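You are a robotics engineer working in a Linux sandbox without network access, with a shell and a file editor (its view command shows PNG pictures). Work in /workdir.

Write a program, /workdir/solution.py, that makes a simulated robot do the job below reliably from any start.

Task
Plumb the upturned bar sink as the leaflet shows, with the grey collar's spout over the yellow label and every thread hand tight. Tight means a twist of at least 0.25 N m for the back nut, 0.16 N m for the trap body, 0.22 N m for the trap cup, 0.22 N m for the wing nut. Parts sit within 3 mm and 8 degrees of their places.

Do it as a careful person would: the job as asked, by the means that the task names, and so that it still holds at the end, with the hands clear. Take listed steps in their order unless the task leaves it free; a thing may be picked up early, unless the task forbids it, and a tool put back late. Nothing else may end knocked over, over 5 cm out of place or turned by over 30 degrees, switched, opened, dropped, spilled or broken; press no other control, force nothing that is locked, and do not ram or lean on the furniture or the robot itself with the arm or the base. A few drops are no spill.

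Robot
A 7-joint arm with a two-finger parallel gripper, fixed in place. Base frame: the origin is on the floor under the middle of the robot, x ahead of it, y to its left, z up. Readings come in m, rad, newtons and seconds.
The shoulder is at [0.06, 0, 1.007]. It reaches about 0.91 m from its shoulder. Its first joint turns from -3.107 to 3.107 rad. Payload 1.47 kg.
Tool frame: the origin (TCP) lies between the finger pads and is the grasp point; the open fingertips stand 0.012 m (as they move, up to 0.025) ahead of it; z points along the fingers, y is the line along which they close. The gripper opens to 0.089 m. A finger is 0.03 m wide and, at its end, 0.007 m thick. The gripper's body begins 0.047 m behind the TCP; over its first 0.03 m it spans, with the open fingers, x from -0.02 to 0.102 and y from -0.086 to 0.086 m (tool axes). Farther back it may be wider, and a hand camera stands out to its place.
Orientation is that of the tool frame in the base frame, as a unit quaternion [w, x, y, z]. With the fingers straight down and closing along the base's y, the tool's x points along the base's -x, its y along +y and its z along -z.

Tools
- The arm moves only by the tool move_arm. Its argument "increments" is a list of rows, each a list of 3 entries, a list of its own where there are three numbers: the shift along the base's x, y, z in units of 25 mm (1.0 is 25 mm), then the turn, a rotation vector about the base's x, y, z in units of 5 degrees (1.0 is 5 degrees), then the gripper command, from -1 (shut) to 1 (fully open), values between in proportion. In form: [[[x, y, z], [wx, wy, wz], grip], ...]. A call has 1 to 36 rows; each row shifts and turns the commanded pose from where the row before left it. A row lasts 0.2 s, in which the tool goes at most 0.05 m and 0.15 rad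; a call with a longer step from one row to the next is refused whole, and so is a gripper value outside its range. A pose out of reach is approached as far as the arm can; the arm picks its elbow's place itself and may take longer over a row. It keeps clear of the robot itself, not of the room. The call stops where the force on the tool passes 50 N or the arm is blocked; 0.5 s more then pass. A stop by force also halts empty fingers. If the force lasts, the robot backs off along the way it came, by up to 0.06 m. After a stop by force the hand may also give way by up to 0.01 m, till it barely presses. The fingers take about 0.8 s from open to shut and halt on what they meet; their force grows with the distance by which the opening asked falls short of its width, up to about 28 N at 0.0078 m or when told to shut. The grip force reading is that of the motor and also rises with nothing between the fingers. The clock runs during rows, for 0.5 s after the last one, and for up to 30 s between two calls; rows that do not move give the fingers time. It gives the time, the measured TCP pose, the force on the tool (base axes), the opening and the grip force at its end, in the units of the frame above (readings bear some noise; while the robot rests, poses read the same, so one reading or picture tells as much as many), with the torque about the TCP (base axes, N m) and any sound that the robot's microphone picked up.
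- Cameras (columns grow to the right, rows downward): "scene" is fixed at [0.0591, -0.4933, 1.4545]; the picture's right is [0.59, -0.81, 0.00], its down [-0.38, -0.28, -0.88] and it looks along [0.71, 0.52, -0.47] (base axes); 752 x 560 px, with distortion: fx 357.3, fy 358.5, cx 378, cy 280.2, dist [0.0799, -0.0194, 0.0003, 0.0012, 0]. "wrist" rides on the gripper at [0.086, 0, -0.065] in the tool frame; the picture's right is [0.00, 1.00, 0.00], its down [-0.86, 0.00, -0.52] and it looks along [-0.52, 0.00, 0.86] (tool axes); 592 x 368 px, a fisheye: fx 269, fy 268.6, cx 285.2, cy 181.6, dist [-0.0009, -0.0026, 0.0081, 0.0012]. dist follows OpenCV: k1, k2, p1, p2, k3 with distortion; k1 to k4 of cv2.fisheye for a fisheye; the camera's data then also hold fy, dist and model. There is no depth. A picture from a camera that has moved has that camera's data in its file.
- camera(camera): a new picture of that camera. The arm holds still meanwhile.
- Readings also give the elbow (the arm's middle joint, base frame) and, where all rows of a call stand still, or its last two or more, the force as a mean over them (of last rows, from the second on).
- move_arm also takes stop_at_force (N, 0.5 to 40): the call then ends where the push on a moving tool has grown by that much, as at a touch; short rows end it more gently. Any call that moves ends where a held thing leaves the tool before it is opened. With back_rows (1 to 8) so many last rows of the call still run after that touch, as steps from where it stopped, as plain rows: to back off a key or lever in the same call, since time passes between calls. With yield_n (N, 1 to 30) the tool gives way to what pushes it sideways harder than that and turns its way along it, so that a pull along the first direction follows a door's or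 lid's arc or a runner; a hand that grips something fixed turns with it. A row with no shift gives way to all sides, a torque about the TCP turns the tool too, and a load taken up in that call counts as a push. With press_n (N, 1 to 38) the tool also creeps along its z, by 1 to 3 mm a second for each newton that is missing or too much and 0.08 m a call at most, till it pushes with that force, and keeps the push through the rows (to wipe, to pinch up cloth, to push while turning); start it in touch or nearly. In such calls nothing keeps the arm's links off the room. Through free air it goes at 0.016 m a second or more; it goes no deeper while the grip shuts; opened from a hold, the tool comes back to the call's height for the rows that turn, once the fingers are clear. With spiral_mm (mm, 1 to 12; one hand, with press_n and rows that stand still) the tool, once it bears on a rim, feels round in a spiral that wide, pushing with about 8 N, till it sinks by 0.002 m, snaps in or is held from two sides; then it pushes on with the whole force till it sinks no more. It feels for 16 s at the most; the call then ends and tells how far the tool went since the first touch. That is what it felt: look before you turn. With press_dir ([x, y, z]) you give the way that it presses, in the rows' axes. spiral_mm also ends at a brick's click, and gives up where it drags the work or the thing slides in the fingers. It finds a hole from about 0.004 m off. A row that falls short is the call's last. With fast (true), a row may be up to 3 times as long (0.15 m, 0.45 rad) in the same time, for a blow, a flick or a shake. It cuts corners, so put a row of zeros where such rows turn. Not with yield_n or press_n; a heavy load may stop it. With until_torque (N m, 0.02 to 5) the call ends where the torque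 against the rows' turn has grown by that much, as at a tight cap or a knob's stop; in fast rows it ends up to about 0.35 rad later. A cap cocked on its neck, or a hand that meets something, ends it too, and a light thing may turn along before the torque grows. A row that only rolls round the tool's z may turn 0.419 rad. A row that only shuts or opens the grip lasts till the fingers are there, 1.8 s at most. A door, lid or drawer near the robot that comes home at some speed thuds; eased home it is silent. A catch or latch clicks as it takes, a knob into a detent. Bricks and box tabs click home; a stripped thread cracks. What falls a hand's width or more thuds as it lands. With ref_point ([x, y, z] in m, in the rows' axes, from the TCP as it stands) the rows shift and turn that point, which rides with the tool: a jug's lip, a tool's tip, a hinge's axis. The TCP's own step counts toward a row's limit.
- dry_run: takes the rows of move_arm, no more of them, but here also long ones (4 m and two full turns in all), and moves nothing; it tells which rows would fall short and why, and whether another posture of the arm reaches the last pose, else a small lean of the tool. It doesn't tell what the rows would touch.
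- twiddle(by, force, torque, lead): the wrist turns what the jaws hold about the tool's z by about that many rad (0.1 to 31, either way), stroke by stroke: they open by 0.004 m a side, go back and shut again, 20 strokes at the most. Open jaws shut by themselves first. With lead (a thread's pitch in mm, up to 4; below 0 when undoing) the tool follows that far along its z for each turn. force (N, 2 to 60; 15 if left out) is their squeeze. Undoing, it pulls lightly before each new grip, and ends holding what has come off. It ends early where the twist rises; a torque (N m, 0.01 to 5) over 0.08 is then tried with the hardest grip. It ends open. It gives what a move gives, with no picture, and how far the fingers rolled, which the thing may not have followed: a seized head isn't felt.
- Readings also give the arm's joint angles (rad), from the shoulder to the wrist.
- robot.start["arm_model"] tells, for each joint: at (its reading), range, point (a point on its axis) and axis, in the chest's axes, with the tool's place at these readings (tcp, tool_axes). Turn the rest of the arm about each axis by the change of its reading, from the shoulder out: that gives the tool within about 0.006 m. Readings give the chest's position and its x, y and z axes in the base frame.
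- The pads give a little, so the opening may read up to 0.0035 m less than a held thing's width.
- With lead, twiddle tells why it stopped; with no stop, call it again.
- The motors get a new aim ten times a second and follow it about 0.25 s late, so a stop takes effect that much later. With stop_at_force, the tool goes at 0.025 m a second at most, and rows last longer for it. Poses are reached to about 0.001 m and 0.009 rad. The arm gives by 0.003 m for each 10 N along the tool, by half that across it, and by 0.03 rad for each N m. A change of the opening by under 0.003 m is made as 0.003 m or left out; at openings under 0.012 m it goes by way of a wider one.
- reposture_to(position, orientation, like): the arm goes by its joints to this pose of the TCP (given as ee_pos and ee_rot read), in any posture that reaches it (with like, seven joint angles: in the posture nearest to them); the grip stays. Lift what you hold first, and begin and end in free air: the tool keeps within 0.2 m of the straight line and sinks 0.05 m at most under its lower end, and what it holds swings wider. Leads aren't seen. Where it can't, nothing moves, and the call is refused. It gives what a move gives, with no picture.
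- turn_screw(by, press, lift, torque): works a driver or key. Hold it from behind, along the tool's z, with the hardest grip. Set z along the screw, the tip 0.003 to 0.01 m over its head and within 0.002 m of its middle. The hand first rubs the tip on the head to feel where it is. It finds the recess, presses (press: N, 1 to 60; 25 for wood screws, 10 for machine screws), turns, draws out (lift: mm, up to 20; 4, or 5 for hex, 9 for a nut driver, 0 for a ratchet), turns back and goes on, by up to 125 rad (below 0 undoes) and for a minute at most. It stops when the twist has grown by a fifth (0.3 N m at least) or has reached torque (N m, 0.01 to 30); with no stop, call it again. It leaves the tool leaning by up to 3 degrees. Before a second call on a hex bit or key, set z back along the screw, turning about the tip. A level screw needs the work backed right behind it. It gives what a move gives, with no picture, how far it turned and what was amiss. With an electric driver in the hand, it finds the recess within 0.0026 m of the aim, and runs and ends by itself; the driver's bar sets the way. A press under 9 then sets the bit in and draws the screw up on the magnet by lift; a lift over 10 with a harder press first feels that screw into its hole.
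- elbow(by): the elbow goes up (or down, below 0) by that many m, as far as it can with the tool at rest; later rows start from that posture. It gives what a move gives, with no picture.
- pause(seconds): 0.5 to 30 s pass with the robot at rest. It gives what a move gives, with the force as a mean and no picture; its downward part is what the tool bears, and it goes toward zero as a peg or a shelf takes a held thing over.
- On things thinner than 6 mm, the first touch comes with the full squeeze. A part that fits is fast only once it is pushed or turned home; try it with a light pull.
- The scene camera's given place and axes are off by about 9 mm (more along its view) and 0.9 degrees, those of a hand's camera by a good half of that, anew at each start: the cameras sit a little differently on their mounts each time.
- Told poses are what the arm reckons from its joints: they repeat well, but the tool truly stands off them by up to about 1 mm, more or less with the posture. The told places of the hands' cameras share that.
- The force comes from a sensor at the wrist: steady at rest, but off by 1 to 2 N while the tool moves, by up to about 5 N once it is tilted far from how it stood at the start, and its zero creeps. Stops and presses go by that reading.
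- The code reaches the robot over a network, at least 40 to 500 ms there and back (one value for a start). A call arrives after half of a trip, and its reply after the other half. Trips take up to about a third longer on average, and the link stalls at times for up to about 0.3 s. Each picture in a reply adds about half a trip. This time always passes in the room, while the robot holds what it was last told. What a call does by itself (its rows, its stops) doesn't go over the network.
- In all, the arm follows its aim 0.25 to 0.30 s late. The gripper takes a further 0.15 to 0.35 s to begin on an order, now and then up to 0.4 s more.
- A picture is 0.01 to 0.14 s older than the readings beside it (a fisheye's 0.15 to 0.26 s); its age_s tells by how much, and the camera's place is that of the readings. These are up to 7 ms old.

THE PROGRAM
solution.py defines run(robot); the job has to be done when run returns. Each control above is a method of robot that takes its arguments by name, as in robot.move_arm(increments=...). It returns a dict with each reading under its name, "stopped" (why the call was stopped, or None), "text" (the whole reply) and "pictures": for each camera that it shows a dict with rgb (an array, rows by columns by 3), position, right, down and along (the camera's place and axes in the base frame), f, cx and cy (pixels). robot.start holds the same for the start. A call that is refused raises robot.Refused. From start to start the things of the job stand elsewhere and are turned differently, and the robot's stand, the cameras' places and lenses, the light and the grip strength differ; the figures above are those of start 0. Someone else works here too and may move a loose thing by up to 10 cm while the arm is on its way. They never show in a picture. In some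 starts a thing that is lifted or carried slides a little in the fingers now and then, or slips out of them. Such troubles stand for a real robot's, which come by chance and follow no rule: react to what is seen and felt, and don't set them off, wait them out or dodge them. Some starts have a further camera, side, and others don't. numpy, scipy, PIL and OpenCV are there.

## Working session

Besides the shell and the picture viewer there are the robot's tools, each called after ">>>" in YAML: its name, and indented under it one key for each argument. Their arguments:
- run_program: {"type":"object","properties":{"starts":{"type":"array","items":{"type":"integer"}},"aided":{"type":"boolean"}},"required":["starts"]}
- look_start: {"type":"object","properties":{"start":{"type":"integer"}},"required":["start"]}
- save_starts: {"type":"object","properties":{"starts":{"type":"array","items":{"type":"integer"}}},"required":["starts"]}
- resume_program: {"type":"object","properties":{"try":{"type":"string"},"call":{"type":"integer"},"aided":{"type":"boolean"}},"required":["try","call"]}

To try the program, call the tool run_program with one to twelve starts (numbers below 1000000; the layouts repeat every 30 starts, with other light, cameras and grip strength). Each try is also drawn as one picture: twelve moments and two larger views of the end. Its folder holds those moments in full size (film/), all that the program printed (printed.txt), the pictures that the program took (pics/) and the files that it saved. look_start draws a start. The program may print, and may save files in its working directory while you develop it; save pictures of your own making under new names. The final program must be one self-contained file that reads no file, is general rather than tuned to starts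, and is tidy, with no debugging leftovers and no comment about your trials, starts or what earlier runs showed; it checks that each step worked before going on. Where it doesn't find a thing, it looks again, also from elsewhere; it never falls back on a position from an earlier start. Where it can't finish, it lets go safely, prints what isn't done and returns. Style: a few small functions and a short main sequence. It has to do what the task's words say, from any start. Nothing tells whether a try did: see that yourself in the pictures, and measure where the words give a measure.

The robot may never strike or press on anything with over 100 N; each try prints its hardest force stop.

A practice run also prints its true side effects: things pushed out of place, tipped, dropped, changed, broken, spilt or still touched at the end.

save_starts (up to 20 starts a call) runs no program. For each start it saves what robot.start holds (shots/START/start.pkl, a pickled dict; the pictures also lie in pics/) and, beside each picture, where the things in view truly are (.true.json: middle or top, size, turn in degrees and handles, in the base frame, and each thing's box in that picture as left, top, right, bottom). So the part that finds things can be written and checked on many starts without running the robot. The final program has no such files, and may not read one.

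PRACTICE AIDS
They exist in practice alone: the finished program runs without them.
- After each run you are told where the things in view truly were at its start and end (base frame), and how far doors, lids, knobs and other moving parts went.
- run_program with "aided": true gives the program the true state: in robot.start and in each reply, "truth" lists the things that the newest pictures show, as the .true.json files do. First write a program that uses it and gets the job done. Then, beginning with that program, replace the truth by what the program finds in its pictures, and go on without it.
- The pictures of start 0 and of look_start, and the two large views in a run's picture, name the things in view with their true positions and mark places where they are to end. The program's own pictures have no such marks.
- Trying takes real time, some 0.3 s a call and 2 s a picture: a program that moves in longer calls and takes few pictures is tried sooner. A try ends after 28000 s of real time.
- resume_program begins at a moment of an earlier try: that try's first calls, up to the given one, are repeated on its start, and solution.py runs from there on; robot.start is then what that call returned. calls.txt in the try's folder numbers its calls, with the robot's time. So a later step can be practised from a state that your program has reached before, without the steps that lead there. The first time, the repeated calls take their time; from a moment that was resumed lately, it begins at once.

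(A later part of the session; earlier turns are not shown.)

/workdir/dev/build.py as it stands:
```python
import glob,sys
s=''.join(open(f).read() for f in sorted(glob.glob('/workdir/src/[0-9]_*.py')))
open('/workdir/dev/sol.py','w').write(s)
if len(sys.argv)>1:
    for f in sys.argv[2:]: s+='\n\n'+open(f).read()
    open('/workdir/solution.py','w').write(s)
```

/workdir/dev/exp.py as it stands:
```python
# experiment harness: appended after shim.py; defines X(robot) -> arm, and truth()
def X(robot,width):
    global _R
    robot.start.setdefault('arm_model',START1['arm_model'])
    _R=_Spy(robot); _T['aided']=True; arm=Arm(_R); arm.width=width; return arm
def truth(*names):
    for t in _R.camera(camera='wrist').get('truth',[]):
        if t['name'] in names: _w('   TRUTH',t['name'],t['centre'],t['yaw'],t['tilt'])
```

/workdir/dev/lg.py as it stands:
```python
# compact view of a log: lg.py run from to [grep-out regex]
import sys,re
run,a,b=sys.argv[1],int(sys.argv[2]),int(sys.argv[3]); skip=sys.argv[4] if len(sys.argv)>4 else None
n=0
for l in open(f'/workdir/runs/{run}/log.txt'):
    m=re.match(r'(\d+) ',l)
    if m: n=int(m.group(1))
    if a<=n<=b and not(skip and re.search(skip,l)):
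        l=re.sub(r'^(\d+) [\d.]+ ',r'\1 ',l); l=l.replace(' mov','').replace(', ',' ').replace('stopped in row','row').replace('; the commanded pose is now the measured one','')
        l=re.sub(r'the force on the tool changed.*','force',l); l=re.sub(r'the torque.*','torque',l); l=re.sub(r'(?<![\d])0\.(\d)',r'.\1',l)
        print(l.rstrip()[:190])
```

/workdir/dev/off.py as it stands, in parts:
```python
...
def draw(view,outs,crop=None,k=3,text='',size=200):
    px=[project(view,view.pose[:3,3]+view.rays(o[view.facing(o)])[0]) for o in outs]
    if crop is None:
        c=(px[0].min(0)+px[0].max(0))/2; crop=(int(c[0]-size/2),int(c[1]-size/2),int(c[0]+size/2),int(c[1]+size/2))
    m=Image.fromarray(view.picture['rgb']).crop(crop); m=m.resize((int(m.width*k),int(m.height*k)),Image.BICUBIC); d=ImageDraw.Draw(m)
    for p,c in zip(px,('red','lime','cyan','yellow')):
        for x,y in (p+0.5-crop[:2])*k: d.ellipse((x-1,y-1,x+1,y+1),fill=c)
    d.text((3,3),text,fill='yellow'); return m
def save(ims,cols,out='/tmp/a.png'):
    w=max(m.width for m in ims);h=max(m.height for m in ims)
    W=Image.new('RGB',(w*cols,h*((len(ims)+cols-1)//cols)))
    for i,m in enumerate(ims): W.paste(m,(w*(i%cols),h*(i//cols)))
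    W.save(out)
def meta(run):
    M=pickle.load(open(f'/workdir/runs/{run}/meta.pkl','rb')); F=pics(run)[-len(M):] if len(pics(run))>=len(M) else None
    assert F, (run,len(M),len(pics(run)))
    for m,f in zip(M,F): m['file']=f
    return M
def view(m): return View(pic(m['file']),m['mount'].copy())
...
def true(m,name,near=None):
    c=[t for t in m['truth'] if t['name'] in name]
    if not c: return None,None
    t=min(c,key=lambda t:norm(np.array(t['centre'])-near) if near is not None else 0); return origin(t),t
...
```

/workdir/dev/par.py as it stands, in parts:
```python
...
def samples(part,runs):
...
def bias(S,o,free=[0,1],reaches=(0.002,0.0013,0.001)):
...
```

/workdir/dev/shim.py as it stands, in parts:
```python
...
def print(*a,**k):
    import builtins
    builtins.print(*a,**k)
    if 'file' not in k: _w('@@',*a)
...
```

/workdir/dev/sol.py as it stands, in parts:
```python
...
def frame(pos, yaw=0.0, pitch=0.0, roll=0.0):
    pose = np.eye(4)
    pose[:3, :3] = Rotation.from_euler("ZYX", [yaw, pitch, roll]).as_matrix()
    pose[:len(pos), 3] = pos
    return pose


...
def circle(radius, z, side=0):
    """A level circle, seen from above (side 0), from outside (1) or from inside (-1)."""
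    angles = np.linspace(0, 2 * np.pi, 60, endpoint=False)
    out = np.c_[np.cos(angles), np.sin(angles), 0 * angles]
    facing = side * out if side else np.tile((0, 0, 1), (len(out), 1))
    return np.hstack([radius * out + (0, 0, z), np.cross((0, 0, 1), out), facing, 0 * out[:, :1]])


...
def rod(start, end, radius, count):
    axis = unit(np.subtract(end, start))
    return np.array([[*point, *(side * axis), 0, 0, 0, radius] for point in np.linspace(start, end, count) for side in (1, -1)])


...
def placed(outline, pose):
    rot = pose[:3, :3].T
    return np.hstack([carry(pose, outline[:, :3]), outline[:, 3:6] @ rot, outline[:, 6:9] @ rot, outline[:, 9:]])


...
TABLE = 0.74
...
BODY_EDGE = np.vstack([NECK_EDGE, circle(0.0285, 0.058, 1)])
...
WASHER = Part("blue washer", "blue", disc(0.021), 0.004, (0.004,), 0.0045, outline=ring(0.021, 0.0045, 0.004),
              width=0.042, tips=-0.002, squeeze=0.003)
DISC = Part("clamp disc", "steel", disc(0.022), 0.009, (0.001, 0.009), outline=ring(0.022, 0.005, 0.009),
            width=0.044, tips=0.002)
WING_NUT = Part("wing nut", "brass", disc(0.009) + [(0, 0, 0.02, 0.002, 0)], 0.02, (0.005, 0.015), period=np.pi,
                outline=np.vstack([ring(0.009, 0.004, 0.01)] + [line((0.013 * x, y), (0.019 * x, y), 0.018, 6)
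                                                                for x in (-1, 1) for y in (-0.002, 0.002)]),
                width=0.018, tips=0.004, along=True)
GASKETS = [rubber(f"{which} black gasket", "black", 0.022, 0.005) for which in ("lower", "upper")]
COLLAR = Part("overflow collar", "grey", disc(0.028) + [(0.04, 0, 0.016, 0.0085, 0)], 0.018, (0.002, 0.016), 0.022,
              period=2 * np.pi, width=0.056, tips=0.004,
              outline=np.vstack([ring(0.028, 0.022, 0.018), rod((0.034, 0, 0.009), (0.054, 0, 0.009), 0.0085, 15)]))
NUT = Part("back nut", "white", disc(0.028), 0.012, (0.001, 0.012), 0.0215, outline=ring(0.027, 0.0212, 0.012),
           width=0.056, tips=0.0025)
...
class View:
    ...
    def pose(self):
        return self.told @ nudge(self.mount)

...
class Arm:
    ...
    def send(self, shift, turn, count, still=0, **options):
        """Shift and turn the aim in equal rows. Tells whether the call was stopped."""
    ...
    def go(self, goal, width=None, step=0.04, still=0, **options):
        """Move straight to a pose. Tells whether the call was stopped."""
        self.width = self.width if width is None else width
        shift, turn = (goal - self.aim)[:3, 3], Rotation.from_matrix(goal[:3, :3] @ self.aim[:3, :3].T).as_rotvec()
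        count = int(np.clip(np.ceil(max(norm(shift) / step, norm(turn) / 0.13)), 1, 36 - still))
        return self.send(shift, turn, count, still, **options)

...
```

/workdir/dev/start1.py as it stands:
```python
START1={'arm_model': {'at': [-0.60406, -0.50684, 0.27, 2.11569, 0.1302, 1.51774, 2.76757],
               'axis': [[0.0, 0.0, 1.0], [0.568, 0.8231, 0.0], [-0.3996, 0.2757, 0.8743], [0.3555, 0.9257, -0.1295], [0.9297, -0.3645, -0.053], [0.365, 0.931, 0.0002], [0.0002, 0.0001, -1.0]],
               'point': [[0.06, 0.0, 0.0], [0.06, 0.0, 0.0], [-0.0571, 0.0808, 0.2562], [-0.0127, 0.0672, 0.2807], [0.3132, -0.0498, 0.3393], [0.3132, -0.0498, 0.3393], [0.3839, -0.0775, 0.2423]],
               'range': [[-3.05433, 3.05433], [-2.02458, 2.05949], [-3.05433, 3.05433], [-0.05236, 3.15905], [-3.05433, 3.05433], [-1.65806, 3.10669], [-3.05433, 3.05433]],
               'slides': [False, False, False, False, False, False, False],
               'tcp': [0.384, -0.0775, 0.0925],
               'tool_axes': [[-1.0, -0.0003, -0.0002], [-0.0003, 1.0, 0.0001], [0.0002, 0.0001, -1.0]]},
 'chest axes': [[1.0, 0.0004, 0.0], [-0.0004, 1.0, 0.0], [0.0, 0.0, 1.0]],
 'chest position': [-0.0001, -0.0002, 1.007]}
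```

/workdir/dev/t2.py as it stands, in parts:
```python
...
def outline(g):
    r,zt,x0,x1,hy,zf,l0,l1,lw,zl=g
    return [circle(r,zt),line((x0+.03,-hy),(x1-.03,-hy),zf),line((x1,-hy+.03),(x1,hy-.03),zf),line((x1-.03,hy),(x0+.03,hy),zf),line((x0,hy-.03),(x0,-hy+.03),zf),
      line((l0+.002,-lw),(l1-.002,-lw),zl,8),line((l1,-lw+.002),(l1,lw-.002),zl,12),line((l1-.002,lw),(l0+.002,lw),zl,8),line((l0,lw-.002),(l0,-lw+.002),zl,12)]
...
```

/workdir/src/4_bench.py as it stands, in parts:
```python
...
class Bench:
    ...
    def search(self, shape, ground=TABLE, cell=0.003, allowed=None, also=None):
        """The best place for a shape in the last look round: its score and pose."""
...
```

```bash
cd /workdir && grep -n "left the tool" -B4 runs/0*/log.txt | grep -v '^--' | sed 's/, /,/g' | cut -c1-230 | tail -60
```

```text
runs/029_start68/log.txt:279:@@ Stopped: the hand did not get through (stopped in row 4: the held thing left the tool; the commanded pose is now the measured one). Not done: lower black gasket,overflow collar,upper black gasket,ba
runs/029_start80/log.txt-282-244 421.8 tighten>stroke>roll mov [0.4988,0.0945,0.7963] y-1.56 t0 j1.44 F[0.1,-0.4,-0.2] T0.05 o0.0137 g1.0 
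runs/029_start80/log.txt-283-245 423.3 tighten>stroke>roll mov [0.4988,0.0946,0.7964] y-1.59 t0 j1.46 F[0.5,-0.1,-0.2] T0.1 o0.0149 g2.5 
runs/029_start80/log.txt-284-246 424.7 tighten>stroke>roll mov [0.4987,0.0948,0.7964] y-1.62 t0 j1.49 F[0.4,-0.3,-0.4] T0.2 o0.0156 g4.0 
runs/029_start80/log.txt-285-247 426.1 tighten>stroke>roll mov [0.4987,0.0949,0.7964] y-1.65 t0 j1.51 F[0.5,0.0,-0.2] T0.23 o0.0163 g5.6 
runs/029_start80/log.txt:286:248 428.3 tighten>stroke>roll mov [0.4986,0.0945,0.7965] y-1.68 t0 j1.55 F[0.4,-0.3,-0.3] T0.01 o0.018 g1.1 STOP stopped in row 3: the held thing left the tool; the commanded pose is now the measured o
runs/029_start80/log.txt-288-250 431.2 tighten>stroke>roll mov [0.4987,0.0945,0.7965] y-1.74 t0 j1.60 F[0.4,0.1,-0.5] T0.13 o0.0156 g3.9 
runs/029_start80/log.txt-289-251 432.7 tighten>stroke>roll mov [0.4987,0.0947,0.7965] y-1.77 t1 j1.62 F[0.5,0.1,-0.4] T0.21 o0.0163 g5.0 
runs/029_start80/log.txt-290-252 434.9 tighten>stroke>roll mov [0.4986,0.095,0.7965] y-1.78 t0 j1.64 F[0.7,-0.5,-0.3] T0.61 o0.0156 g19.4 
runs/029_start80/log.txt-291-## stroke wing nut turned=35.94 twist=0.6
runs/029_start80/log.txt:292:253 436.5 tighten>roll mov [0.4988,0.0947,0.7963] y-1.50 t0 j1.39 F[0.4,-0.2,-0.3] T0.01 o0.0127 g0.1 STOP stopped in row 1: the held thing left the tool; the commanded pose is now the measured one
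runs/029_start80/log.txt-436-375 636.9 push_home mov [0.5148,0.2384,0.9305] y0.49 t0 j-0.03 F[0.5,0.4,-0.2] T0.01 o0.0679 g0.0 
runs/029_start80/log.txt-437-376 638.7 push_home>grip mov [0.5152,0.2385,0.9308] y0.49 t0 j-0.03 F[0.7,0.4,0.0] T0.01 o0.0508 g0.1 
runs/029_start80/log.txt-438-377 643.8 push_home>feel mov [0.5158,0.2392,0.8904] y0.49 t0 j-0.04 F[-3.6,-2.2,15.0] T0.01 o0.052 g4.2 
runs/029_start80/log.txt-439-## push upper black gasket over=-0.21
runs/029_start80/log.txt:440:378 645.0 push_home mov [0.5147,0.2385,0.9165] y0.49 t0 j-0.03 F[1.2,0.6,0.1] T0.01 o0.0499 g0.0 STOP stopped in row 3: the held thing left the tool; the commanded pose is now the measured one
runs/029_start80/log.txt:441:@@ Stopped: the hand did not get through (stopped in row 3: the held thing left the tool; the commanded pose is now the measured one). Not done: upper black gasket,back nut,trap body,red seal,dip tube,
runs/032_start102/log.txt-312-272 508.6 tighten>stroke>roll mov [0.4758,0.0858,0.7968] y-1.20 t0 j1.10 F[0.1,0.1,0.0] T0.22 o0.0115 g7.9 
runs/032_start102/log.txt-313-273 510.1 tighten>stroke>roll mov [0.4758,0.0859,0.7968] y-1.23 t0 j1.12 F[0.2,0.4,-0.1] T0.28 o0.0126 g9.6 
runs/032_start102/log.txt-314-274 511.7 tighten>stroke>roll mov [0.4758,0.0859,0.7968] y-1.26 t0 j1.15 F[0.3,-0.1,-0.1] T0.33 o0.0129 g10.7 
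runs/032_start102/log.txt-315-## stroke wing nut turned=36.43 twist=0.34
runs/032_start102/log.txt:316:275 513.0 tighten>roll mov [0.4759,0.0854,0.7968] y-0.96 t0 j0.89 F[0.4,0.2,0.0] T-0.01 o0.0118 g0.0 STOP stopped in row 1: the held thing left the tool; the commanded pose is now the measured one
runs/032_start108/log.txt-310-267 375.4 tighten>fork_again>feel mov [0.5609,0.0488,0.7968] y0.28 t0 j-0.28 F[0.2,0.1,0.2] T0.02 o0.0128 g0.1 
runs/032_start108/log.txt-311-268 377.6 tighten>stroke>roll mov [0.561,0.0485,0.7966] y-1.40 t0 j1.27 F[0.7,-1.6,0.7] T0.16 o0.0108 g5.1 STOP stopped in row 9: the torque grew by the amount asked; the commanded pose is now the mea
runs/032_start108/log.txt-312-269 378.8 tighten>stroke>roll mov [0.561,0.0486,0.7966] y-1.42 t0 j1.29 F[1.1,-2.2,0.4] T0.2 o0.0117 g6.2 
runs/032_start108/log.txt-313-270 380.0 tighten>stroke>roll mov [0.5609,0.0488,0.7966] y-1.45 t0 j1.32 F[0.9,-2.3,0.2] T0.27 o0.0123 g9.1 
runs/032_start108/log.txt:314:271 381.3 tighten>stroke>roll mov [0.5608,0.0492,0.7965] y-1.49 t0 j1.35 F[0.0,-0.4,0.5] T0.35 o0.0136 g11.7 STOP stopped in row 3: the held thing left the tool; the commanded pose is now the measured
runs/032_start108/log.txt-684-586 833.2 recover>set_aside>travel mov [0.5402,-0.1798,1.0128] y-1.41 t0 j1.05 F[0.3,0.0,-0.6] T0.02 o0.0436 g23.4  stops so far: 2
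runs/032_start108/log.txt-685-587 835.9 recover>set_aside>travel rep [0.5382,-0.1673,1.0129] y0.00 t90 j2.44 F[0.1,0.1,0.2] T0.01 o0.0436 g23.3  stops so far: 2
runs/032_start108/log.txt-686-588 837.7 recover>set_aside>travel mov [0.5385,-0.1684,0.8556] y2.43 t90 j2.75 F[0.3,0.2,0.1] T-0.02 o0.0436 g23.3 STOP stopped in row 5: the arm was blocked; the commanded pose is now the measured on
runs/032_start108/log.txt-687-@@ trap body: the hand did not get through (stopped in row 5: the arm was blocked; the commanded pose is now the measured one)
runs/032_start108/log.txt:688:589 839.2 recover>set_aside>travel mov [0.5381,-0.1681,1.0128] y0.00 t90 j2.44 F[0.0,-0.4,0.6] T0.05 o0.0343 g0.0 STOP stopped in row 4: the held thing left the tool; the commanded pose is now the mea
runs/032_start108/log.txt:689:@@ trap body: the hand did not get through (stopped in row 4: the held thing left the tool; the commanded pose is now the measured one)
runs/032_start115/log.txt-234-200 334.0 tighten>fork_again>roll mov [0.5757,0.0862,0.8104] y0.37 t0 j-0.26 F[-0.1,-0.1,-0.5] T0.0 o0.0128 g0.0 
runs/032_start115/log.txt-235-201 335.4 tighten>fork_again mov [0.5756,0.0862,0.8104] y0.36 t0 j-0.26 F[0.1,-0.1,-0.2] T-0.01 o0.0128 g0.1 
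runs/032_start115/log.txt-236-202 337.3 tighten>fork_again>feel mov [0.5757,0.0858,0.7966] y0.36 t0 j-0.26 F[0.4,-0.3,-0.1] T0.0 o0.0128 g0.0 
runs/032_start115/log.txt-237-203 339.7 tighten>stroke>roll mov [0.5753,0.0867,0.7973] y-1.29 t0 j1.24 F[1.0,-0.5,-0.3] T0.19 o0.0103 g6.3 STOP stopped in row 9: the torque grew by the amount asked; the commanded pose is now the m
runs/032_start115/log.txt:238:204 340.5 tighten>stroke>roll mov [0.5754,0.0856,0.7971] y-1.32 t0 j1.27 F[0.2,-0.5,0.0] T-0.01 o0.0132 g0.0 STOP stopped in row 2: the held thing left the tool; the commanded pose is now the measured
runs/032_start90/log.txt-111-101 145.5 pick_up>pick_up>feel mov [0.661,-0.232,0.7655] y-0.77 t0 j0.39 F[0.1,0.1,0.1] T0.02 o0.0592 g0.0 
runs/032_start90/log.txt-112-102 147.4 pick_up>pick_up>grip mov [0.661,-0.232,0.7657] y-0.77 t0 j0.39 F[0.1,0.3,0.1] T0.02 o0.0432 g25.2 
runs/032_start90/log.txt-113-103 pick_up camera
runs/032_start90/log.txt-114-## took clamp disc  at [ 0.6612 -0.2324  0.74  ] yaw -0.0 ERR [ 0.2 -1.4 -0.5] 144.0 tilt 0
runs/032_start90/log.txt:115:104 149.2 line_up>travel mov [0.6614,-0.2319,0.8367] y-0.77 t0 j0.39 F[-0.1,0.3,0.0] T0.01 o0.0333 g0.0 STOP stopped in row 2: the held thing left the tool; the commanded pose is now the measured one
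runs/032_start90/log.txt:116:@@ clamp disc: the hand did not get through (stopped in row 2: the held thing left the tool; the commanded pose is now the measured one)
runs/032_start91/log.txt-241-207 311.4 tighten>fork_again mov [0.4741,0.1279,0.8093] y0.32 t0 j-0.17 F[-0.2,0.1,-0.1] T-0.02 o0.0128 g0.1 
runs/032_start91/log.txt-242-208 313.1 tighten>fork_again>feel mov [0.4746,0.1279,0.7967] y0.32 t0 j-0.20 F[-0.5,0.3,0.1] T0.0 o0.0128 g0.1 
runs/032_start91/log.txt-243-209 315.4 tighten>stroke>roll mov [0.4746,0.1282,0.7967] y-1.29 t0 j1.26 F[0.0,-0.2,0.2] T0.33 o0.0099 g12.2 STOP stopped in row 9: the torque grew by the amount asked; the commanded pose is now the me
runs/032_start91/log.txt-244-## stroke wing nut turned=36.28 twist=0.35
runs/032_start91/log.txt:245:210 316.2 tighten>roll mov [0.4745,0.1284,0.7966] y-0.99 t0 j1.00 F[-0.4,0.0,0.0] T-0.02 o0.0125 g0.1 STOP stopped in row 1: the held thing left the tool; the commanded pose is now the measured one
runs/032_start94/log.txt-74-68 94.7 line_up>settle mov [0.5139,0.0896,0.8031] y-1.53 t0 j1.66 F[-0.2,-0.3,0.0] T0.01 o0.0419 g8.0 
runs/032_start94/log.txt-75-69 96.8 lower>feel mov [0.5142,0.0891,0.7943] y-1.53 t0 j1.66 F[-0.3,-0.3,-0.1] T0.0 o0.0419 g8.1 STOP stopped in row 6: the force on the tool changed by as much as was asked; the commanded pose now lie
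runs/032_start94/log.txt-76-70 99.2 lower mov press_n [0.5145,0.0893,0.7932] y-1.53 t0 j1.66 F[-0.5,-1.1,3.4] T0.0 o0.0419 g7.9 
runs/032_start94/log.txt-77-71 103.4 lower mov press_n spiral_mm [0.514,0.0892,0.7864] y-1.53 t0 j1.65 F[-0.2,0.0,0.2] T0.0 o0.0416 g7.5 STOP stopped in row 3: it sank and bears again,or is held from two sides; the commanded pose 
runs/032_start94/log.txt:78:72 105.9 lower>feel mov [0.5138,0.0893,0.7707] y-1.53 t0 j1.64 F[-0.6,-0.1,-0.2] T0.0 o0.0383 g0.3 STOP stopped in row 9: the held thing left the tool; the commanded pose is now the measured one
runs/032_start94/log.txt-489-417 687.9 pick_up>pick_up>grip mov [0.5942,0.4935,0.7644] y0.75 t5 j0.01 F[-0.4,-0.3,0.8] T0.0 o0.0541 g23.9 
runs/032_start94/log.txt-490-418 pick_up camera
runs/032_start94/log.txt-491-## took back nut  at [0.5954 0.4947 0.74  ] yaw -0.0 ERR [ 1.4  0.7 -0. ] -178.0 tilt 0
runs/032_start94/log.txt-492-419 689.7 set_aside>travel mov [0.5939,0.4936,0.8346] y0.75 t5 j0.01 F[-0.2,-0.1,0.9] T-0.02 o0.0541 g23.9 
runs/032_start94/log.txt:493:420 691.1 set_aside>travel mov [0.5866,0.4872,0.9052] y0.75 t5 j0.01 F[-0.2,0.0,0.6] T0.0 o0.0449 g0.0 STOP stopped in row 2: the held thing left the tool; the commanded pose is now the measured one he
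runs/032_start94/log.txt:494:@@ back nut: the hand did not get through (stopped in row 2: the held thing left the tool; the commanded pose is now the measured one)
```

```bash
cd /workdir && for r in runs/032* runs/029* ; do echo $r; grep -E '^## (took|hold|plan)' $r/log.txt | sed -E 's/at \[[^]]*\] yaw [-0-9.]+//; s/ +/ /g' | grep -v -E 'gasket|seal' | awk '{printf "%s; ", $0} /plan/{print ""}' | sed 's/## //g; s/ERR//g; s/tilt /t/g' | cut -c1-250; echo; done
```

```text
runs/032_start102
took blue washer  [-0.1 0.9 0. ] 86.0 t0; hold blue washer  [-0.4 -0.7 0.2] 85.3 t0; plan blue washer share=0.41 shift=[ 0.34 0.3 -0. ]  [-0.7 -1. 0.2] 85.3 t0; 
took clamp disc  [-0.6 -0.2 -0.5] 121.0 t0; hold clamp disc  [-0.1 0.2 0.3] 120.5 t0; plan clamp disc share=0.48 shift=[0.99 0.76 0. ]  [-0.8 -0.8 0.3] 120.5 t0; 
took wing nut  [-0.9 0.5 -0. ] -0.5 t0; hold wing nut  [-0.4 -0.2 -0.3] -0.5 t0; plan wing nut share=0.36 shift=[-0.87 -0.45 0. ]  [-0.2 0.8 -0.4] -0.5 t0; 
took wing nut  [-0.4 0.6 -0. ] -1.3 t0; hold wing nut  [-0.4 0.6 -0. ] -1.0 t0; plan wing nut share=0.44 shift=[-0.26 0.59 0. ]  [-1. 0.5 -0. ] -1.0 t0; 
took overflow collar  [-0. 0.2 0. ] 0.3 t0; hold overflow collar  [0.3 0. 0.6] -0.2 t0; plan overflow collar share=0.55 shift=[ 0.33 -0.66 -0. ]  [-0.3 0.4 0.6] -1.2 t0; 
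took back nut  [ 1. -0.8 -0. ] -24.0 t0; hold back nut  [ 0.9 0.5 -0.6] -24.2 t0; plan back nut share=0.4 shift=[ 0.62 -0.03 -0. ]  [ 1.4 0.8 -0.6] -24.2 t0; 
took trap body  [0.2 0.4 3. ] -1.9 t90; hold trap body  [-27.7 17.5 -0. ] 167.7 t0; plan trap body share=0.48 shift=[-0.35 -0.18 0. ]  [-27.8 17.6 -0.4] 167.7 t0; 
took trap body  [-27.1 16.3 -0. ] -175.5 t0; hold trap body  [31.9 -3. -0.3] -175.1 t0; plan trap body share=0.48 shift=[ 0.32 -0.12 -0. ]  [31.6 -3.2 -0.3] -175.1 t0; 

runs/032_start108
took blue washer  [0.1 0.2 0. ] 90.0 t0; hold blue washer  [-0. -1.8 -0.3] 89.8 t0; plan blue washer share=0.37 shift=[-0.89 0.25 -0. ]  [-0.3 -1. -0.3] 89.8 t0; 
hold blue washer  [ -0.1 -0.6 -12. ] 93.9 t38; plan blue washer share=0.15 shift=[-0.69 -1.06 0. ]  [ 0.9 0.2 -12. ] 93.9 t38; 
took blue washer  [-1.4 -0.3 -0. ] -88.0 t0; hold blue washer  [-1. -0.1 0.3] -88.0 t0; plan blue washer share=0.41 shift=[ 1.05 -0.16 -0. ]  [-0.8 -1.1 0.3] -88.0 t0; 
took clamp disc  [-0.2 -0.9 -0.5] 160.0 t0; hold clamp disc  [-0.1 -0.8 -0.5] 159.5 t0; plan clamp disc share=0.53 shift=[-0.46 0.29 0. ]  [-0.4 -0.3 -0.5] 159.5 t0; 
took wing nut  [-0.1 -0.3 0. ] 179.6 t0; hold wing nut  [-1. -0.2 0.2] 179.5 t0; plan wing nut share=0.36 shift=[-0.57 0.58 0. ]  [-1.8 -0. 0.2] 179.5 t0; 
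took overflow collar  [ 0.3 -1.7 0. ] -0.4 t0; hold overflow collar  [-1.5 -0.1 -0.3] -0.3 t0; plan overflow collar share=0.51 shift=[1.19 0.95 0. ]  [-2.5 -1.2 0. ] 1.1 t0; 
took overflow collar  [-1. -0.6 -0. ] 0.0 t0; hold overflow collar  [-0.2 -1. -0.2] -0.2 t0; plan overflow collar share=0.6 shift=[ 0.55 -0.7 -0. ]  [-0.9 -0.5 -0.2] -1.4 t0; 
took back nut  [ 0.3 -1.3 -0. ] 77.0 t0; hold back nut  [-1.3 -0.7 0.3] 76.2 t2; plan back nut share=0.32 shift=[ 1.86 0.18 -0. ]  [-1.6 -2.1 1.5] 76.2 t2; 
took back nut  [-0.4 -1.1 0. ] -161.0 t0; hold back nut  [ 0.5 -0.3 0.2] -161.0 t0; plan back nut share=0.42 shift=[ 0.58 -0.42 0. ]  [0.9 0.3 0.2] -161.0 t0; 
took trap body  [-0.9 -1.2 3. ] -1.0 t90; 

runs/032_start110
took blue washer  [ 0.3 8.5 -0. ] 89.0 t1; hold blue washer  [-1.9 -9. -0.6] 88.7 t1; plan blue washer share=0.41 shift=[-0.1 0.01 0. ]  [-1.9 -8.9 -0.6] 88.7 t1; 
took clamp disc  [ 7.1 -2.9 -0.5] -117.0 t0; hold clamp disc  [-1.4 -8.4 -0.2] -117.6 t0; plan clamp disc share=0.49 shift=[ 0.18 0.38 -0. ]  [-1.8 -8.5 -0.2] -117.6 t0; 
hold clamp disc  [ 0.8 -7.8 -2.4] -101.4 t45; plan clamp disc share=0.14 shift=[-1.33 0.56 0. ]  [ 0. -6.5 -2.4] -101.4 t45; 
took clamp disc  [ 7.6 -2.9 -0.5] -53.0 t0; hold clamp disc  [-1.6 -8.8 -0.5] -53.3 t0; plan clamp disc share=0.48 shift=[0.1 0.92 0. ]  [-2.5 -8.8 -0.5] -53.3 t0; 
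took wing nut  [ 6.9 -1.8 0. ] 3.4 t0; hold wing nut  [ 0.9 -7.5 0.2] 3.2 t0; plan wing nut share=0.43 shift=[-0.83 1.13 0. ]  [-0.4 -6.9 0.2] 3.2 t0; 
took wing nut  [ 2.9 -6.9 0. ] -0.4 t0; hold wing nut  [-3.7 6.1 0.4] -1.2 t0; plan wing nut share=0.38 shift=[ 0.39 -0.76 0. ]  [-4.6 6.1 0.4] -1.2 t0; 

runs/032_start115
took blue washer  [-1. 1. -0.] 70.0 t0; hold blue washer  [-0.9 -1. 0.1] 69.9 t1; plan blue washer share=0.46 shift=[-0.37 0.09 0. ]  [-1. -0.6 0.1] 69.9 t1; 
took clamp disc  [-0.2 0.9 -0.5] 19.0 t0; hold clamp disc  [-0.5 0.1 0.3] 19.0 t0; plan clamp disc share=0.44 shift=[0.8 0.52 0. ]  [-1.1 -0.7 0.3] 19.0 t0; 
took wing nut  [-2. 1.1 -0. ] 3.2 t0; hold wing nut  [-0.8 1.4 -0.2] 2.9 t0; plan wing nut share=0.29 shift=[-0.08 0.62 0. ]  [-1.4 1.1 -0.2] 2.9 t0; 

runs/032_start117
took blue washer  [-0.5 1.4 0. ] 90.0 t0; hold blue washer  [-0.1 -0.7 -1.3] 85.5 t1; plan blue washer share=0.41 shift=[-0.31 0.12 0. ]  [-0.2 -0.4 -1.3] 85.5 t1; 
took clamp disc  [-0.1 0.5 -0.5] -81.0 t0; hold clamp disc  [-0.5 -0.2 -0.5] -80.6 t0; plan clamp disc share=0.45 shift=[0.5 0. 0. ]  [-0.5 -0.7 -0.5] -80.6 t0; 
took wing nut  [ 0.2 0.8 -0. ] 0.5 t0; hold wing nut  [-0.2 0.1 0.2] -0.2 t0; plan wing nut share=0.33 shift=[-0.59 0.78 0. ]  [-1.2 0.1 0.2] -0.2 t0; 

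runs/032_start90
took blue washer  [0.9 1.1 0. ] 86.0 t0; hold blue washer  [0.6 1.4 0.2] 90.4 t0; plan blue washer share=0.4 shift=[ 0.12 0.26 -0. ]  [0.8 1.5 0.2] 90.4 t0; 
took clamp disc  [ 0.2 -1.4 -0.5] 144.0 t0; took clamp disc  [ 0.6 -0.8 -0.5] 146.0 t0; hold clamp disc  [ 0.8 -0. 0.3] 140.5 t0; plan clamp disc share=0.5 shift=[0.22 0.03 0. ]  [0.8 0.2 0.3] 140.5 t0; 
took wing nut  [ 1. -0.9 -0. ] 0.4 t0; hold wing nut  [0.5 0. 0.4] 0.4 t0; plan wing nut share=0.46 shift=[-0.46 0.24 0. ]  [ 1. -0.2 0.4] 0.4 t0; 

runs/032_start91
took blue washer  [-0.4 0.3 -0. ] 91.0 t0; hold blue washer  [ 0.3 -0.8 0.2] 91.1 t0; plan blue washer share=0.35 shift=[0.68 0.07 0. ]  [ 0.2 -1.4 0.2] 91.1 t0; 
took clamp disc  [ 0.7 0.1 -0.5] 147.0 t0; hold clamp disc  [-0.3 -0.1 -0.4] 146.8 t0; plan clamp disc share=0.52 shift=[-0.27 -0.01 0. ]  [-0.3 0.2 -0.4] 146.8 t0; 
took wing nut  [-0.2 -0.8 0. ] -2.7 t0; hold wing nut  [-0.1 0.5 -0.2] -2.6 t0; plan wing nut share=0.37 shift=[-0.81 0.54 0. ]  [-1. 0.8 -0.2] -2.6 t0; 
took overflow collar  [ 0.7 0.2 -0. ] 0.7 t0; hold overflow collar  [ 0.4 -0.9 0.7] 0.5 t0; plan overflow collar share=0.43 shift=[-0.19 0.58 0. ]  [-0.2 -0.9 0.6] -1.6 t0; 
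took overflow collar  [-0.5 0.3 0. ] -0.4 t0; hold overflow collar  [-0. -0.4 -0.5] -0.3 t0; plan overflow collar share=0.58 shift=[-0.12 -0.93 0. ]  [-1. -0.4 -0.5] -1.0 t0; 
took back nut  [ 1. 0.4 -0. ] 99.0 t0; hold back nut  [-0.1 -0.9 -0.8] 98.6 t0; plan back nut share=0.5 shift=[0.21 0.17 0. ]  [-0.2 -1.2 -0.8] 98.6 t0; 
took back nut  [ 0.7 -0.6 0. ] -117.0 t0; hold back nut  [0.4 1. 0.6] -117.2 t0; plan back nut share=0.48 shift=[-0.03 0.15 -0. ]  [0.5 0.8 0.6] -117.2 t0; 
took trap body  [-0.1 -0.7 3. ] 0.4 t90; hold trap body  [29.1 12.5 0.6] 168.2 t0; plan trap body share=0.54 shift=[-0.21 0.41 0. ]  [28.7 12.5 0.4] 168.2 t0; 

runs/032_start94
took blue washer  [0.5 1.9 0. ] 97.0 t1; hold blue washer  [ 1.1 -1.2 -0.3] 97.1 t1; plan blue washer share=0.38 shift=[-0.85 0.1 0. ]  [ 0.9 -0.3 -0.3] 97.1 t1; 
took clamp disc  [ 0.6 -0.4 -0.5] 110.0 t0; hold clamp disc  [ 0.4 -0.3 0.6] 110.1 t0; plan clamp disc share=0.49 shift=[0.46 0.24 0. ]  [ 0.2 -0.8 0.6] 110.1 t0; 
took wing nut  [ 0.4 -0.1 0. ] 2.7 t0; hold wing nut  [ 1.2 0.1 -0. ] 3.5 t0; plan wing nut share=0.48 shift=[-0.49 0.37 0. ]  [ 0.7 0.5 -0.1] 3.5 t0; 
took wing nut  [ 0.4 0.1 -0. ] -0.1 t0; hold wing nut  [ 0.7 1.4 -0.4] -0.5 t0; plan wing nut share=0.33 shift=[-0.06 1.13 0. ]  [-0.3 0.8 -0.4] -0.5 t0; 
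took overflow collar  [0.9 0.1 0. ] 0.1 t0; hold overflow collar  [ 0.5 -0. 0.2] -0.6 t0; plan overflow collar share=0.51 shift=[0.49 0.85 0. ]  [-0.2 -0.7 0.3] -0.7 t0; 
took overflow collar  [ 0.4 -0.4 0. ] 0.2 t0; hold overflow collar  [ 1.1 -0.3 0.5] -4.0 t1; plan overflow collar share=0.37 shift=[-0.55 1.02 0. ]  [0.1 0.2 0.5] -8.7 t1; 
took back nut  [ 1.4 0.7 -0. ] -178.0 t0; took back nut  [ 1.7 1.1 -0. ] -178.0 t0; hold back nut  [ 1.2 -0.7 0.6] -177.5 t0; plan back nut share=0.54 shift=[0.12 0.39 0. ]  [ 0.8 -0.9 0.6] -177.5 t0; 
took back nut  [ 1.8 -0.5 -0. ] -56.0 t0; hold back nut  [ 0.7 0.1 -0. ] -56.9 t0; plan back nut share=0.48 shift=[ 0.79 -0.12 0. ]  [1.3 0.6 0. ] -56.9 t0; 
took trap body  [ 9.7 -3.3 3. ] -7.9 t90; hold trap body  [32. 15.2 1.2] 167.0 t5; plan trap body share=0.34 shift=[-1.89 -0.28 0. ]  [32.3 15.3 -0.7] 167.0 t5; 

runs/029_start60
hold blue washer  [0. 0.4 0.3] 90.2 t0; plan blue washer share=0.39 shift=[0.44 0.6 0. ]  [0.7 0.8 0.3] 90.2 t0; 

runs/029_start61
hold blue washer  [-0.4 -1.1 0. ] 91.2 t0; plan blue washer share=0.41 shift=[ 0.64 -0.04 0. ]  [-0.3 -1.7 0. ] 91.2 t0; 
hold clamp disc  [ 0.2 -0.2 -0.3] 146.7 t0; plan clamp disc share=0.53 shift=[0.66 0.51 0. ]  [-0.3 -0.9 -0.3] 146.7 t0; 
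hold wing nut  [-0.1 -0.1 -0.4] 0.1 t0; plan wing nut share=0.34 shift=[-0.93 -0.41 0. ]  [-0.3 0.9 -0.4] 0.1 t0; 

runs/029_start68
hold blue washer  [-1.3 -0.5 -0. ] 72.9 t1; plan blue washer share=0.45 shift=[-0.01 -0.19 0. ]  [-1.3 -0.6 -0. ] 72.9 t1; 
hold clamp disc  [-0.2 -0.4 0.3] 150.3 t0; plan clamp disc share=0.46 shift=[ 0.28 -0.47 -0. ]  [-0.2 -0.9 0.3] 150.3 t0; 
hold wing nut  [-0.6 -0.5 0.1] -1.3 t0; plan wing nut share=0.38 shift=[-0.36 0.57 -0. ]  [-0.5 -1.1 0.1] -1.3 t0; 

runs/029_start80
hold blue washer  [ 0.7 -1.3 0.1] 89.5 t0; plan blue washer share=0.42 shift=[0.22 0.07 0. ]  [ 0.6 -1.5 0.1] 89.5 t0; 
hold clamp disc  [ 0.8 -1.1 0. ] -113.9 t0; plan clamp disc share=0.35 shift=[0.27 0.4 0. ]  [ 0.3 -1.4 -0. ] -113.9 t0; 
hold wing nut  [ 0.4 -1.4 -0.3] 1.3 t0; plan wing nut share=0.36 shift=[-0.93 0.66 0. ]  [-0.5 -0.6 -0.3] 1.3 t0; 
hold wing nut  [ 0.3 -0.8 -0.3] -0.4 t0; plan wing nut share=0.4 shift=[0.07 0.02 0. ]  [ 0.3 -0.7 -0.3] -0.4 t0; 
hold overflow collar  [ 0.4 -2.2 0.1] -2.3 t0; plan overflow collar share=0.34 shift=[-0.92 0.52 -0. ]  [-0.3 -1.4 -0.2] -2.3 t0; 
hold overflow collar  [ 0.2 -0.6 0.6] 6.2 t2; plan overflow collar share=0.34 shift=[0.69 0.62 0. ]  [ 1.1 -0.8 0.6] 6.2 t2; 
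```

```bash
cd /workdir && python3 dev/build.py && cat > /tmp/c.py <<'E'
import sys; sys.path.insert(0,'/workdir/dev')
from par import *
runs=[os.path.basename(r) for r in sorted(glob.glob('/workdir/runs/032_*')) if '110' not in r]
def ring2(radius,bore,height,inner=True): return np.vstack([circle(radius,height),circle(bore,height-0.0004),circle(radius,0.0003,1)]+[circle(bore,0.0005,-1)]*inner)
for part,cands in ((WASHER,[ring2(0.0208,0.0045,0.00335)]),(DISC,[ring2(0.0216,0.0053,z,i) for z in (0.0084,0.009) for i in (False,)]),(NUT,[ring2(0.028,0.0218,0.0109)]),(COLLAR,[ring2(0.028,0.0218,0.017)]),
   (WING_NUT,[np.vstack([ring2(0.0085,0.0049,0.011,i),WING_NUT.outline[180:]]) for i in (False,True)]),(GASKETS[0],[GASKETS[0].outline,ring2(0.029,0.022,0.0043),ring2(0.029,0.022,0.004)]),(GASKETS[1],[GASKETS[0].outline,ring2(0.029,0.022,0.0043),ring2(0.029,0.022,0.004)])):
    S=samples(part,runs); print(part.name,len(S))
    if part.soft: S=[s for s in S if s[0]=='hover']
    for o in cands: bias(S,o); print()
E
time python3 /tmp/c.py
```

```text
blue washer 32
       hover 8 [ 0.1  0.   0.  70.4] sd [0.7 0.6 0.  5.1]
       took 8 [-0.1 -0.   0.  67.2] sd [0.7 0.5 0.  4.6]
       hand 16 [-0.2  0.3  0.  58.6] sd [0.5 0.6 0.  2.7]

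clamp disc 30
       hover 8 [ 0.1 -0.2  0.  74.9] sd [0.8 0.6 0.  9.2]
       took 8 [-0.9  0.2  0.  69.6] sd [0.7 0.4 0.  3.7]
       hand 14 [-0.2  0.4  0.  47.5] sd [0.4 0.5 0.  7.8]

       hover 8 [ 0.4 -0.1  0.  77.8] sd [ 0.8  0.6  0.  11.3]
       took 8 [-0.4  0.2  0.  63.8] sd [0.7 0.4 0.  7.6]
       hand 14 [ 0.1  0.3  0.  53.5] sd [0.3 0.5 0.  9.2]

back nut 22
       hover 8 [-0.1  0.3  0.  82.2] sd [0.6 0.4 0.  5.5]
       took 8 [-0.   0.5  0.  75. ] sd [0.6 0.4 0.  4.4]
       hand 6 [-0.3 -0.   0.  62. ] sd [0.3 0.3 0.  6.5]

overflow collar 21
       hover 7 [-0.2 -0.1  0.  72.9] sd [0.5 0.8 0.  6.5]
       took 7 [-0.3  0.2  0.  61.8] sd [0.5 0.6 0.  5.1]
       hand 7 [-0.4  0.   0.  56.9] sd [0.7 0.8 0.  7.7]

wing nut 34
       hover 9 [ 0.6  0.3  0.  69.7] sd [0.6 0.5 0.  7.2]
       took 9 [ 0.2  0.2  0.  56.9] sd [0.7 0.4 0.  9.7]
       hand 16 [-0.3  0.2  0.  69.2] sd [0.4 0.6 0.  9.5]

       hover 9 [ 0.7  0.3  0.  63.2] sd [0.6 0.5 0.  6.1]
       took 9 [ 0.2  0.2  0.  51.3] sd [0.7 0.4 0.  8.7]
       hand 16 [-0.3  0.2  0.  61.8] sd [0.4 0.6 0.  8.3]

lower black gasket 12
       hover 4 [ 0.5 -0.2  0.  48.8] sd [0.7 0.3 0.  2.4]

       hover 4 [-0.1  0.1  0.  67.4] sd [0.6 0.3 0.  5. ]

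       hover 4 [-0.2  0.1  0.  67.1] sd [0.7 0.3 0.  3.4]

upper black gasket 12
       hover 4 [ 0.4 -0.   0.  50.6] sd [0.7 0.3 0.  4. ]

       hover 4 [-0.2  0.2  0.  69.1] sd [0.6 0.2 0.  3.5]

       hover 4 [-0.3  0.2  0.  69.7] sd [0.6 0.2 0.  1.3]

real	0m6.948s
user	0m6.493s
sys	0m0.535s
```

```bash
cd /workdir && cat > /tmp/c2.py <<'E'
import sys; sys.path.insert(0,'/workdir/dev')
from off import *
ims=[]
for r in ('032_start91','032_start94','032_start102'):
    M=meta(r)
    for m in M:
        T,t=true(m,'trap body')
        if T is not None and t['tilt']<5 and T[2,3]<0.75 and (m['who'].endswith('pick_up>pick_up')) and norm(m['pose'][:2,3]-T[:2,3])<0.03:
            v=view(m); T[2,3]=TABLE
            o=np.vstack([BODY_EDGE,rod((0,-0.034,0.0425),(0,-0.058,0.0425),0.0155,10)])
            ims.append(draw(v,[placed(o,T)],k=2,size=260,text=f"{r} {m['n']} {m['who']}"))
            print(r,m['n'],t)
save(ims[:6],3)
E
python3 /tmp/c2.py | cut -c1-200
```

```text
032_start91 513 {'name': 'trap body', 'centre': [0.616, -0.186, 0.777], 'size': [0.057, 0.089, 0.074], 'yaw': 114.0, 'tilt': 0, 'foot_top_z': [0.74, 0.814]}
032_start91 562 {'name': 'trap body', 'centre': [0.616, -0.186, 0.777], 'size': [0.057, 0.089, 0.074], 'yaw': 114.0, 'tilt': 0, 'foot_top_z': [0.74, 0.814]}
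032_start94 573 {'name': 'trap body', 'centre': [0.525, -0.158, 0.777], 'size': [0.057, 0.089, 0.074], 'yaw': 117.0, 'tilt': 0, 'foot_top_z': [0.74, 0.814]}
032_start94 620 {'name': 'trap body', 'centre': [0.525, -0.158, 0.777], 'size': [0.057, 0.089, 0.074], 'yaw': 117.0, 'tilt': 0, 'foot_top_z': [0.74, 0.814]}
032_start102 512 {'name': 'trap body', 'centre': [0.644, -0.158, 0.777], 'size': [0.057, 0.089, 0.074], 'yaw': -122.0, 'tilt': 0, 'foot_top_z': [0.74, 0.814]}
```

View /tmp/a.png

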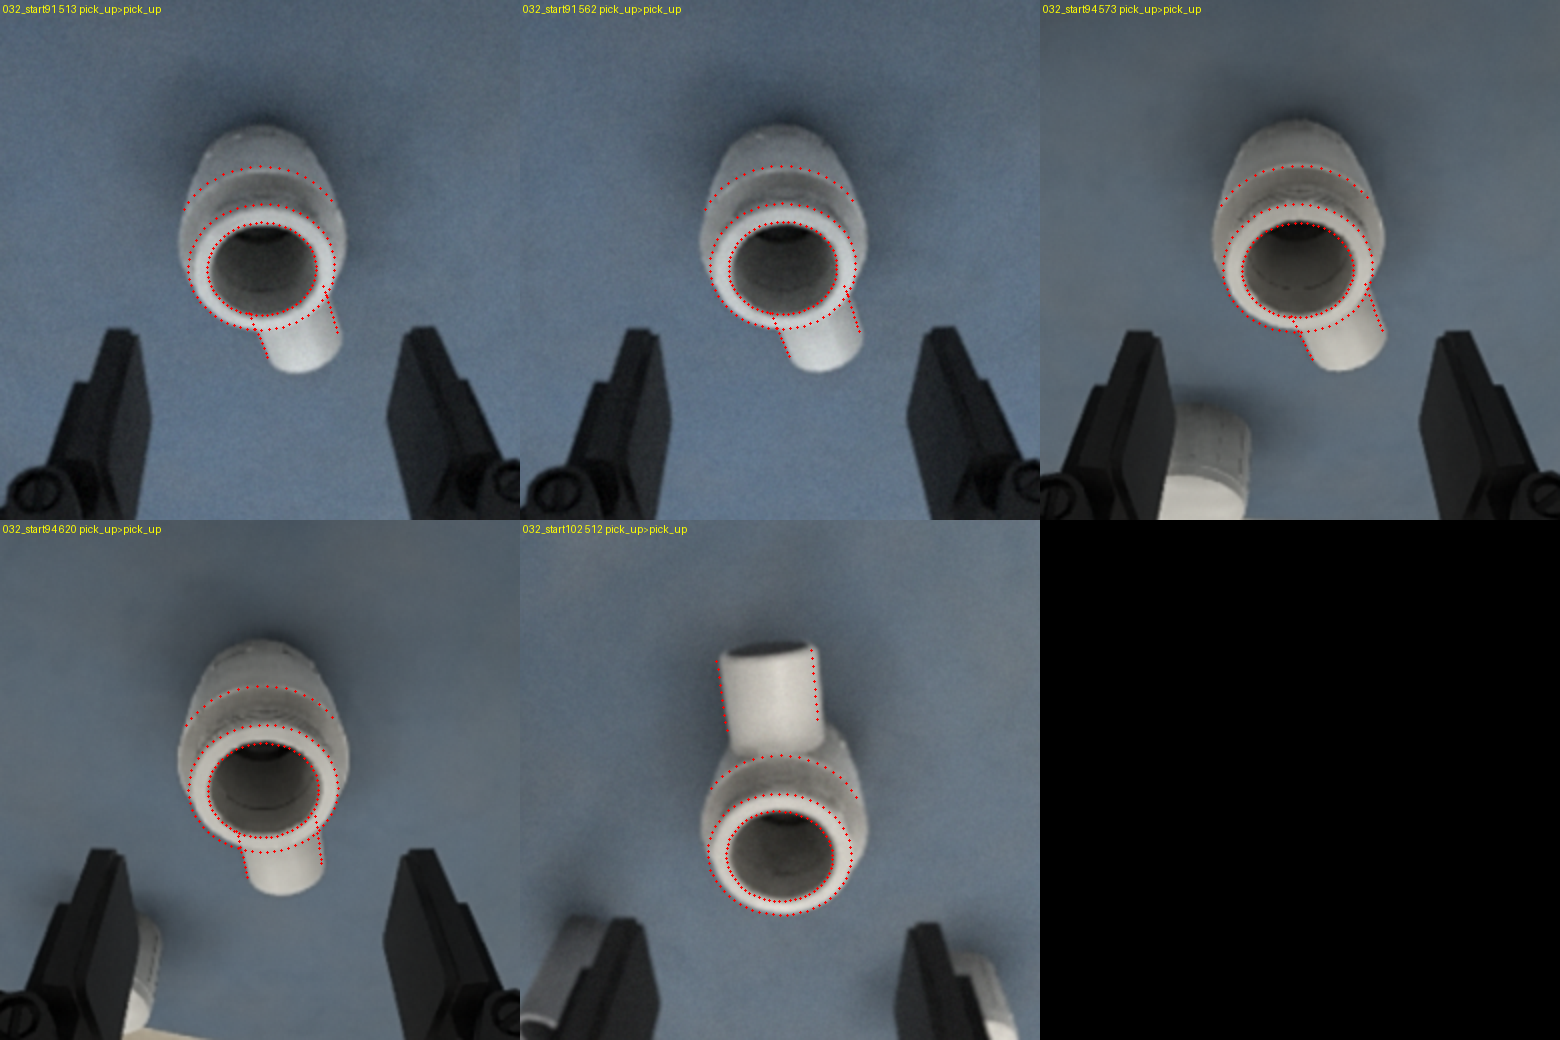

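```bash
cd /workdir && sed -n 565,570p runs/032_start108/calls.txt | cut -c1-260; cat > /tmp/s.py <<'E'
import re,glob,numpy as np,ast
rows=[]
for r in glob.glob('/workdir/runs/032_*'):
    C={}
    for l in open(r+'/calls.txt'):
        m=re.match(r'\s*(\d+)',l)
        if m: C[int(m.group(1))]=l
    prev=None;k=0
    for l in open(r+'/log.txt'):
        m=re.match(r'(\d+) [\d.]+ (\S+) \w+ .*?(\[[^]]*\])',l)
        if not m: continue
        n=int(m.group(1)); p=np.array(ast.literal_eval(m.group(3)))
        if m.group(2).endswith('settle'):
            mm=re.search(r'\[\[\[([^]]*)\]',C[n]); 
            if mm:
                c=np.array(ast.literal_eval(mm.group(1)))*25; rows.append((k,*c,*(1000*(p-prev)))); k+=1
        else: k=0
        prev=p
R=np.array(rows); print(len(R))
if len(R):
  for k in range(4):
    S=R[R[:,0]==k]; c=S[:,1:3]; d=S[:,4:6]; n=np.linalg.norm(c,axis=1)
    for lo,hi in ((0.3,0.45),(0.45,0.6),(0.6,0.9),(0.9,5)):
        s=(n>lo)&(n<=hi)
        if s.any(): g=(c[s]*d[s]).sum(1)/n[s]**2; print(k,lo,s.sum(),'gain',np.round(np.percentile(g,[10,50,90]),2),'left',np.round(np.median(np.linalg.norm(c[s]-d[s],axis=1)),2))
E
python3 /tmp/s.py
```

```text
565 798.9 s move_arm
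566 799.9 s move_arm
567 800.9 s move_arm
568 801.9 s move_arm
569 802.9 s move_arm
570 807.1 s move_arm
0
```

```bash
cd /workdir && python3 dev/lg.py 032_start108 40 60 | head -30; cat > /tmp/e.py <<'E'
def run(robot):
    arm=X(robot,0.052)
    base=arm.pose.copy()
    def st(dx,dy,still=1):
        p=arm.pose.copy(); arm.send(np.array([dx,dy,0])/1000,(0,0,0),1,still=still); return np.round(1000*(arm.pose-p)[:3,3],1).tolist()
    for size in (0.2,0.3,0.5,0.8):
        for ax in ((1,0),(0,1)):
            print(size,ax,[st(s*size*ax[0],s*size*ax[1]) for s in (1,1,1,-1,-1,-1,1,-1,0,0)])
    rng=np.random.default_rng(0)
    for gain in (1,0.6,0.4):
        out=[]
        for i in range(8):
            goal=frame(np.r_[rng.uniform(-.02,.02,2),rng.uniform(0,.02)])@base
            arm.aim=arm.pose; arm.go(goal); es=[]
            for k in range(5):
                e=(goal-arm.pose)[:3,3]; es.append(round(1000*norm(e[:2]),2))
                if norm(e[:2])<0.0003: break
                arm.send(gain*e,(0,0,0),1,still=1)
            out.append(es)
        print(gain,out)
E
python3 dev/build.py x dev/shim.py dev/start1.py dev/exp.py /tmp/e.py
```

```text
40 survey camera
41 pick_up>pick_up>travel rep [.5177 .3227 .961] y1.57 t0 j-.94 F[.4 .0 .3] T.0 o.0889 g.1
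42 pick_up>pick_up>travel [.5763 .3631 .961] y1.57 t0 j-.95 F[.1 .0 .2] T.0 o.0568 g.1
43 pick_up>pick_up>travel [.5761 .3626 .9003] y1.57 t0 j-.94 F[.2 .4 .6] T.0 o.0568 g.1
44 pick_up>pick_up>travel [.5757 .3635 .8294] y1.57 t0 j-.94 F[.2 .1 .6] T.0 o.0568 g.0
45 pick_up>pick_up>travel [.5759 .3632 .8289] y1.57 t0 j-.94 F[.2 .2 -.1] T.0 o.0568 g.0
46 pick_up>pick_up camera
## locate blue washer score=.85 share=.74 at [.5758 .3622 .756 ] yaw .0 ERR [-.2  .2  0. ] 90.0 tilt 0
47 pick_up>pick_up [.5756 .3623 .7957] y1.57 t0 j-.93 F[.2 -.2 .0] T.01 o.0568 g.0
48 pick_up>pick_up>feel [.576 .3624 .778] y1.57 t0 j-.93 F[.3 .1 -.1] T.0 o.0568 g.1
49 pick_up>pick_up>grip [.576 .3623 .7778] y1.57 t0 j-.93 F[.3 .1 .2] T.01 o.042 g6.9
50 pick_up camera
## took blue washer  at [.5761 .3622 .756 ] yaw -.0 ERR [.1 .2 0. ] 90.0 tilt 0
51 line_up>travel [.5755 .3623 .8479] y1.57 t0 j-.95 F[.1 -.1 .1] T.0 o.042 g7.4
52 line_up>travel [.5757 .3619 .917] y1.57 t0 j-.95 F[.4 .0 -.7] T.0 o.042 g7.0
53 line_up>travel [.5761 .3619 .9609] y1.57 t0 j-.95 F[.0 .1 -.5] T.0 o.042 g7.3
54 line_up>travel [.5178 .3214 .9608] y1.57 t0 j-.95 F[.0 .1 .2] T.0 o.042 g6.7
55 line_up>travel rep [.5591 .0481 .9609] y-1.58 t0 j1.67 F[-.1 .2 .1] T.0 o.042 g7.0
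56 line_up>travel [.5592 .0483 .9607] y-1.57 t0 j1.67 F[.0 .5 .2] T.0 o.042 g6.7
57 line_up camera
## track sink share=.58 at [.5603 .1949 .74  ] yaw -90.0 ERR [-.7  .9  0. ] -.0 tilt 0
58 line_up>travel rep [.5591 .0483 .9607] y-1.57 t0 j1.67 F[.0 .4 .2] T.0 o.042 g6.7
59 line_up>travel [.5593 .0481 .8403] y-1.58 t0 j1.67 F[.2 .0 .2] T.0 o.042 g6.7
60 line_up>travel [.559 .0481 .8405] y-1.58 t0 j1.67 F[.3 -.2 .1] T.0 o.042 g7.1
```

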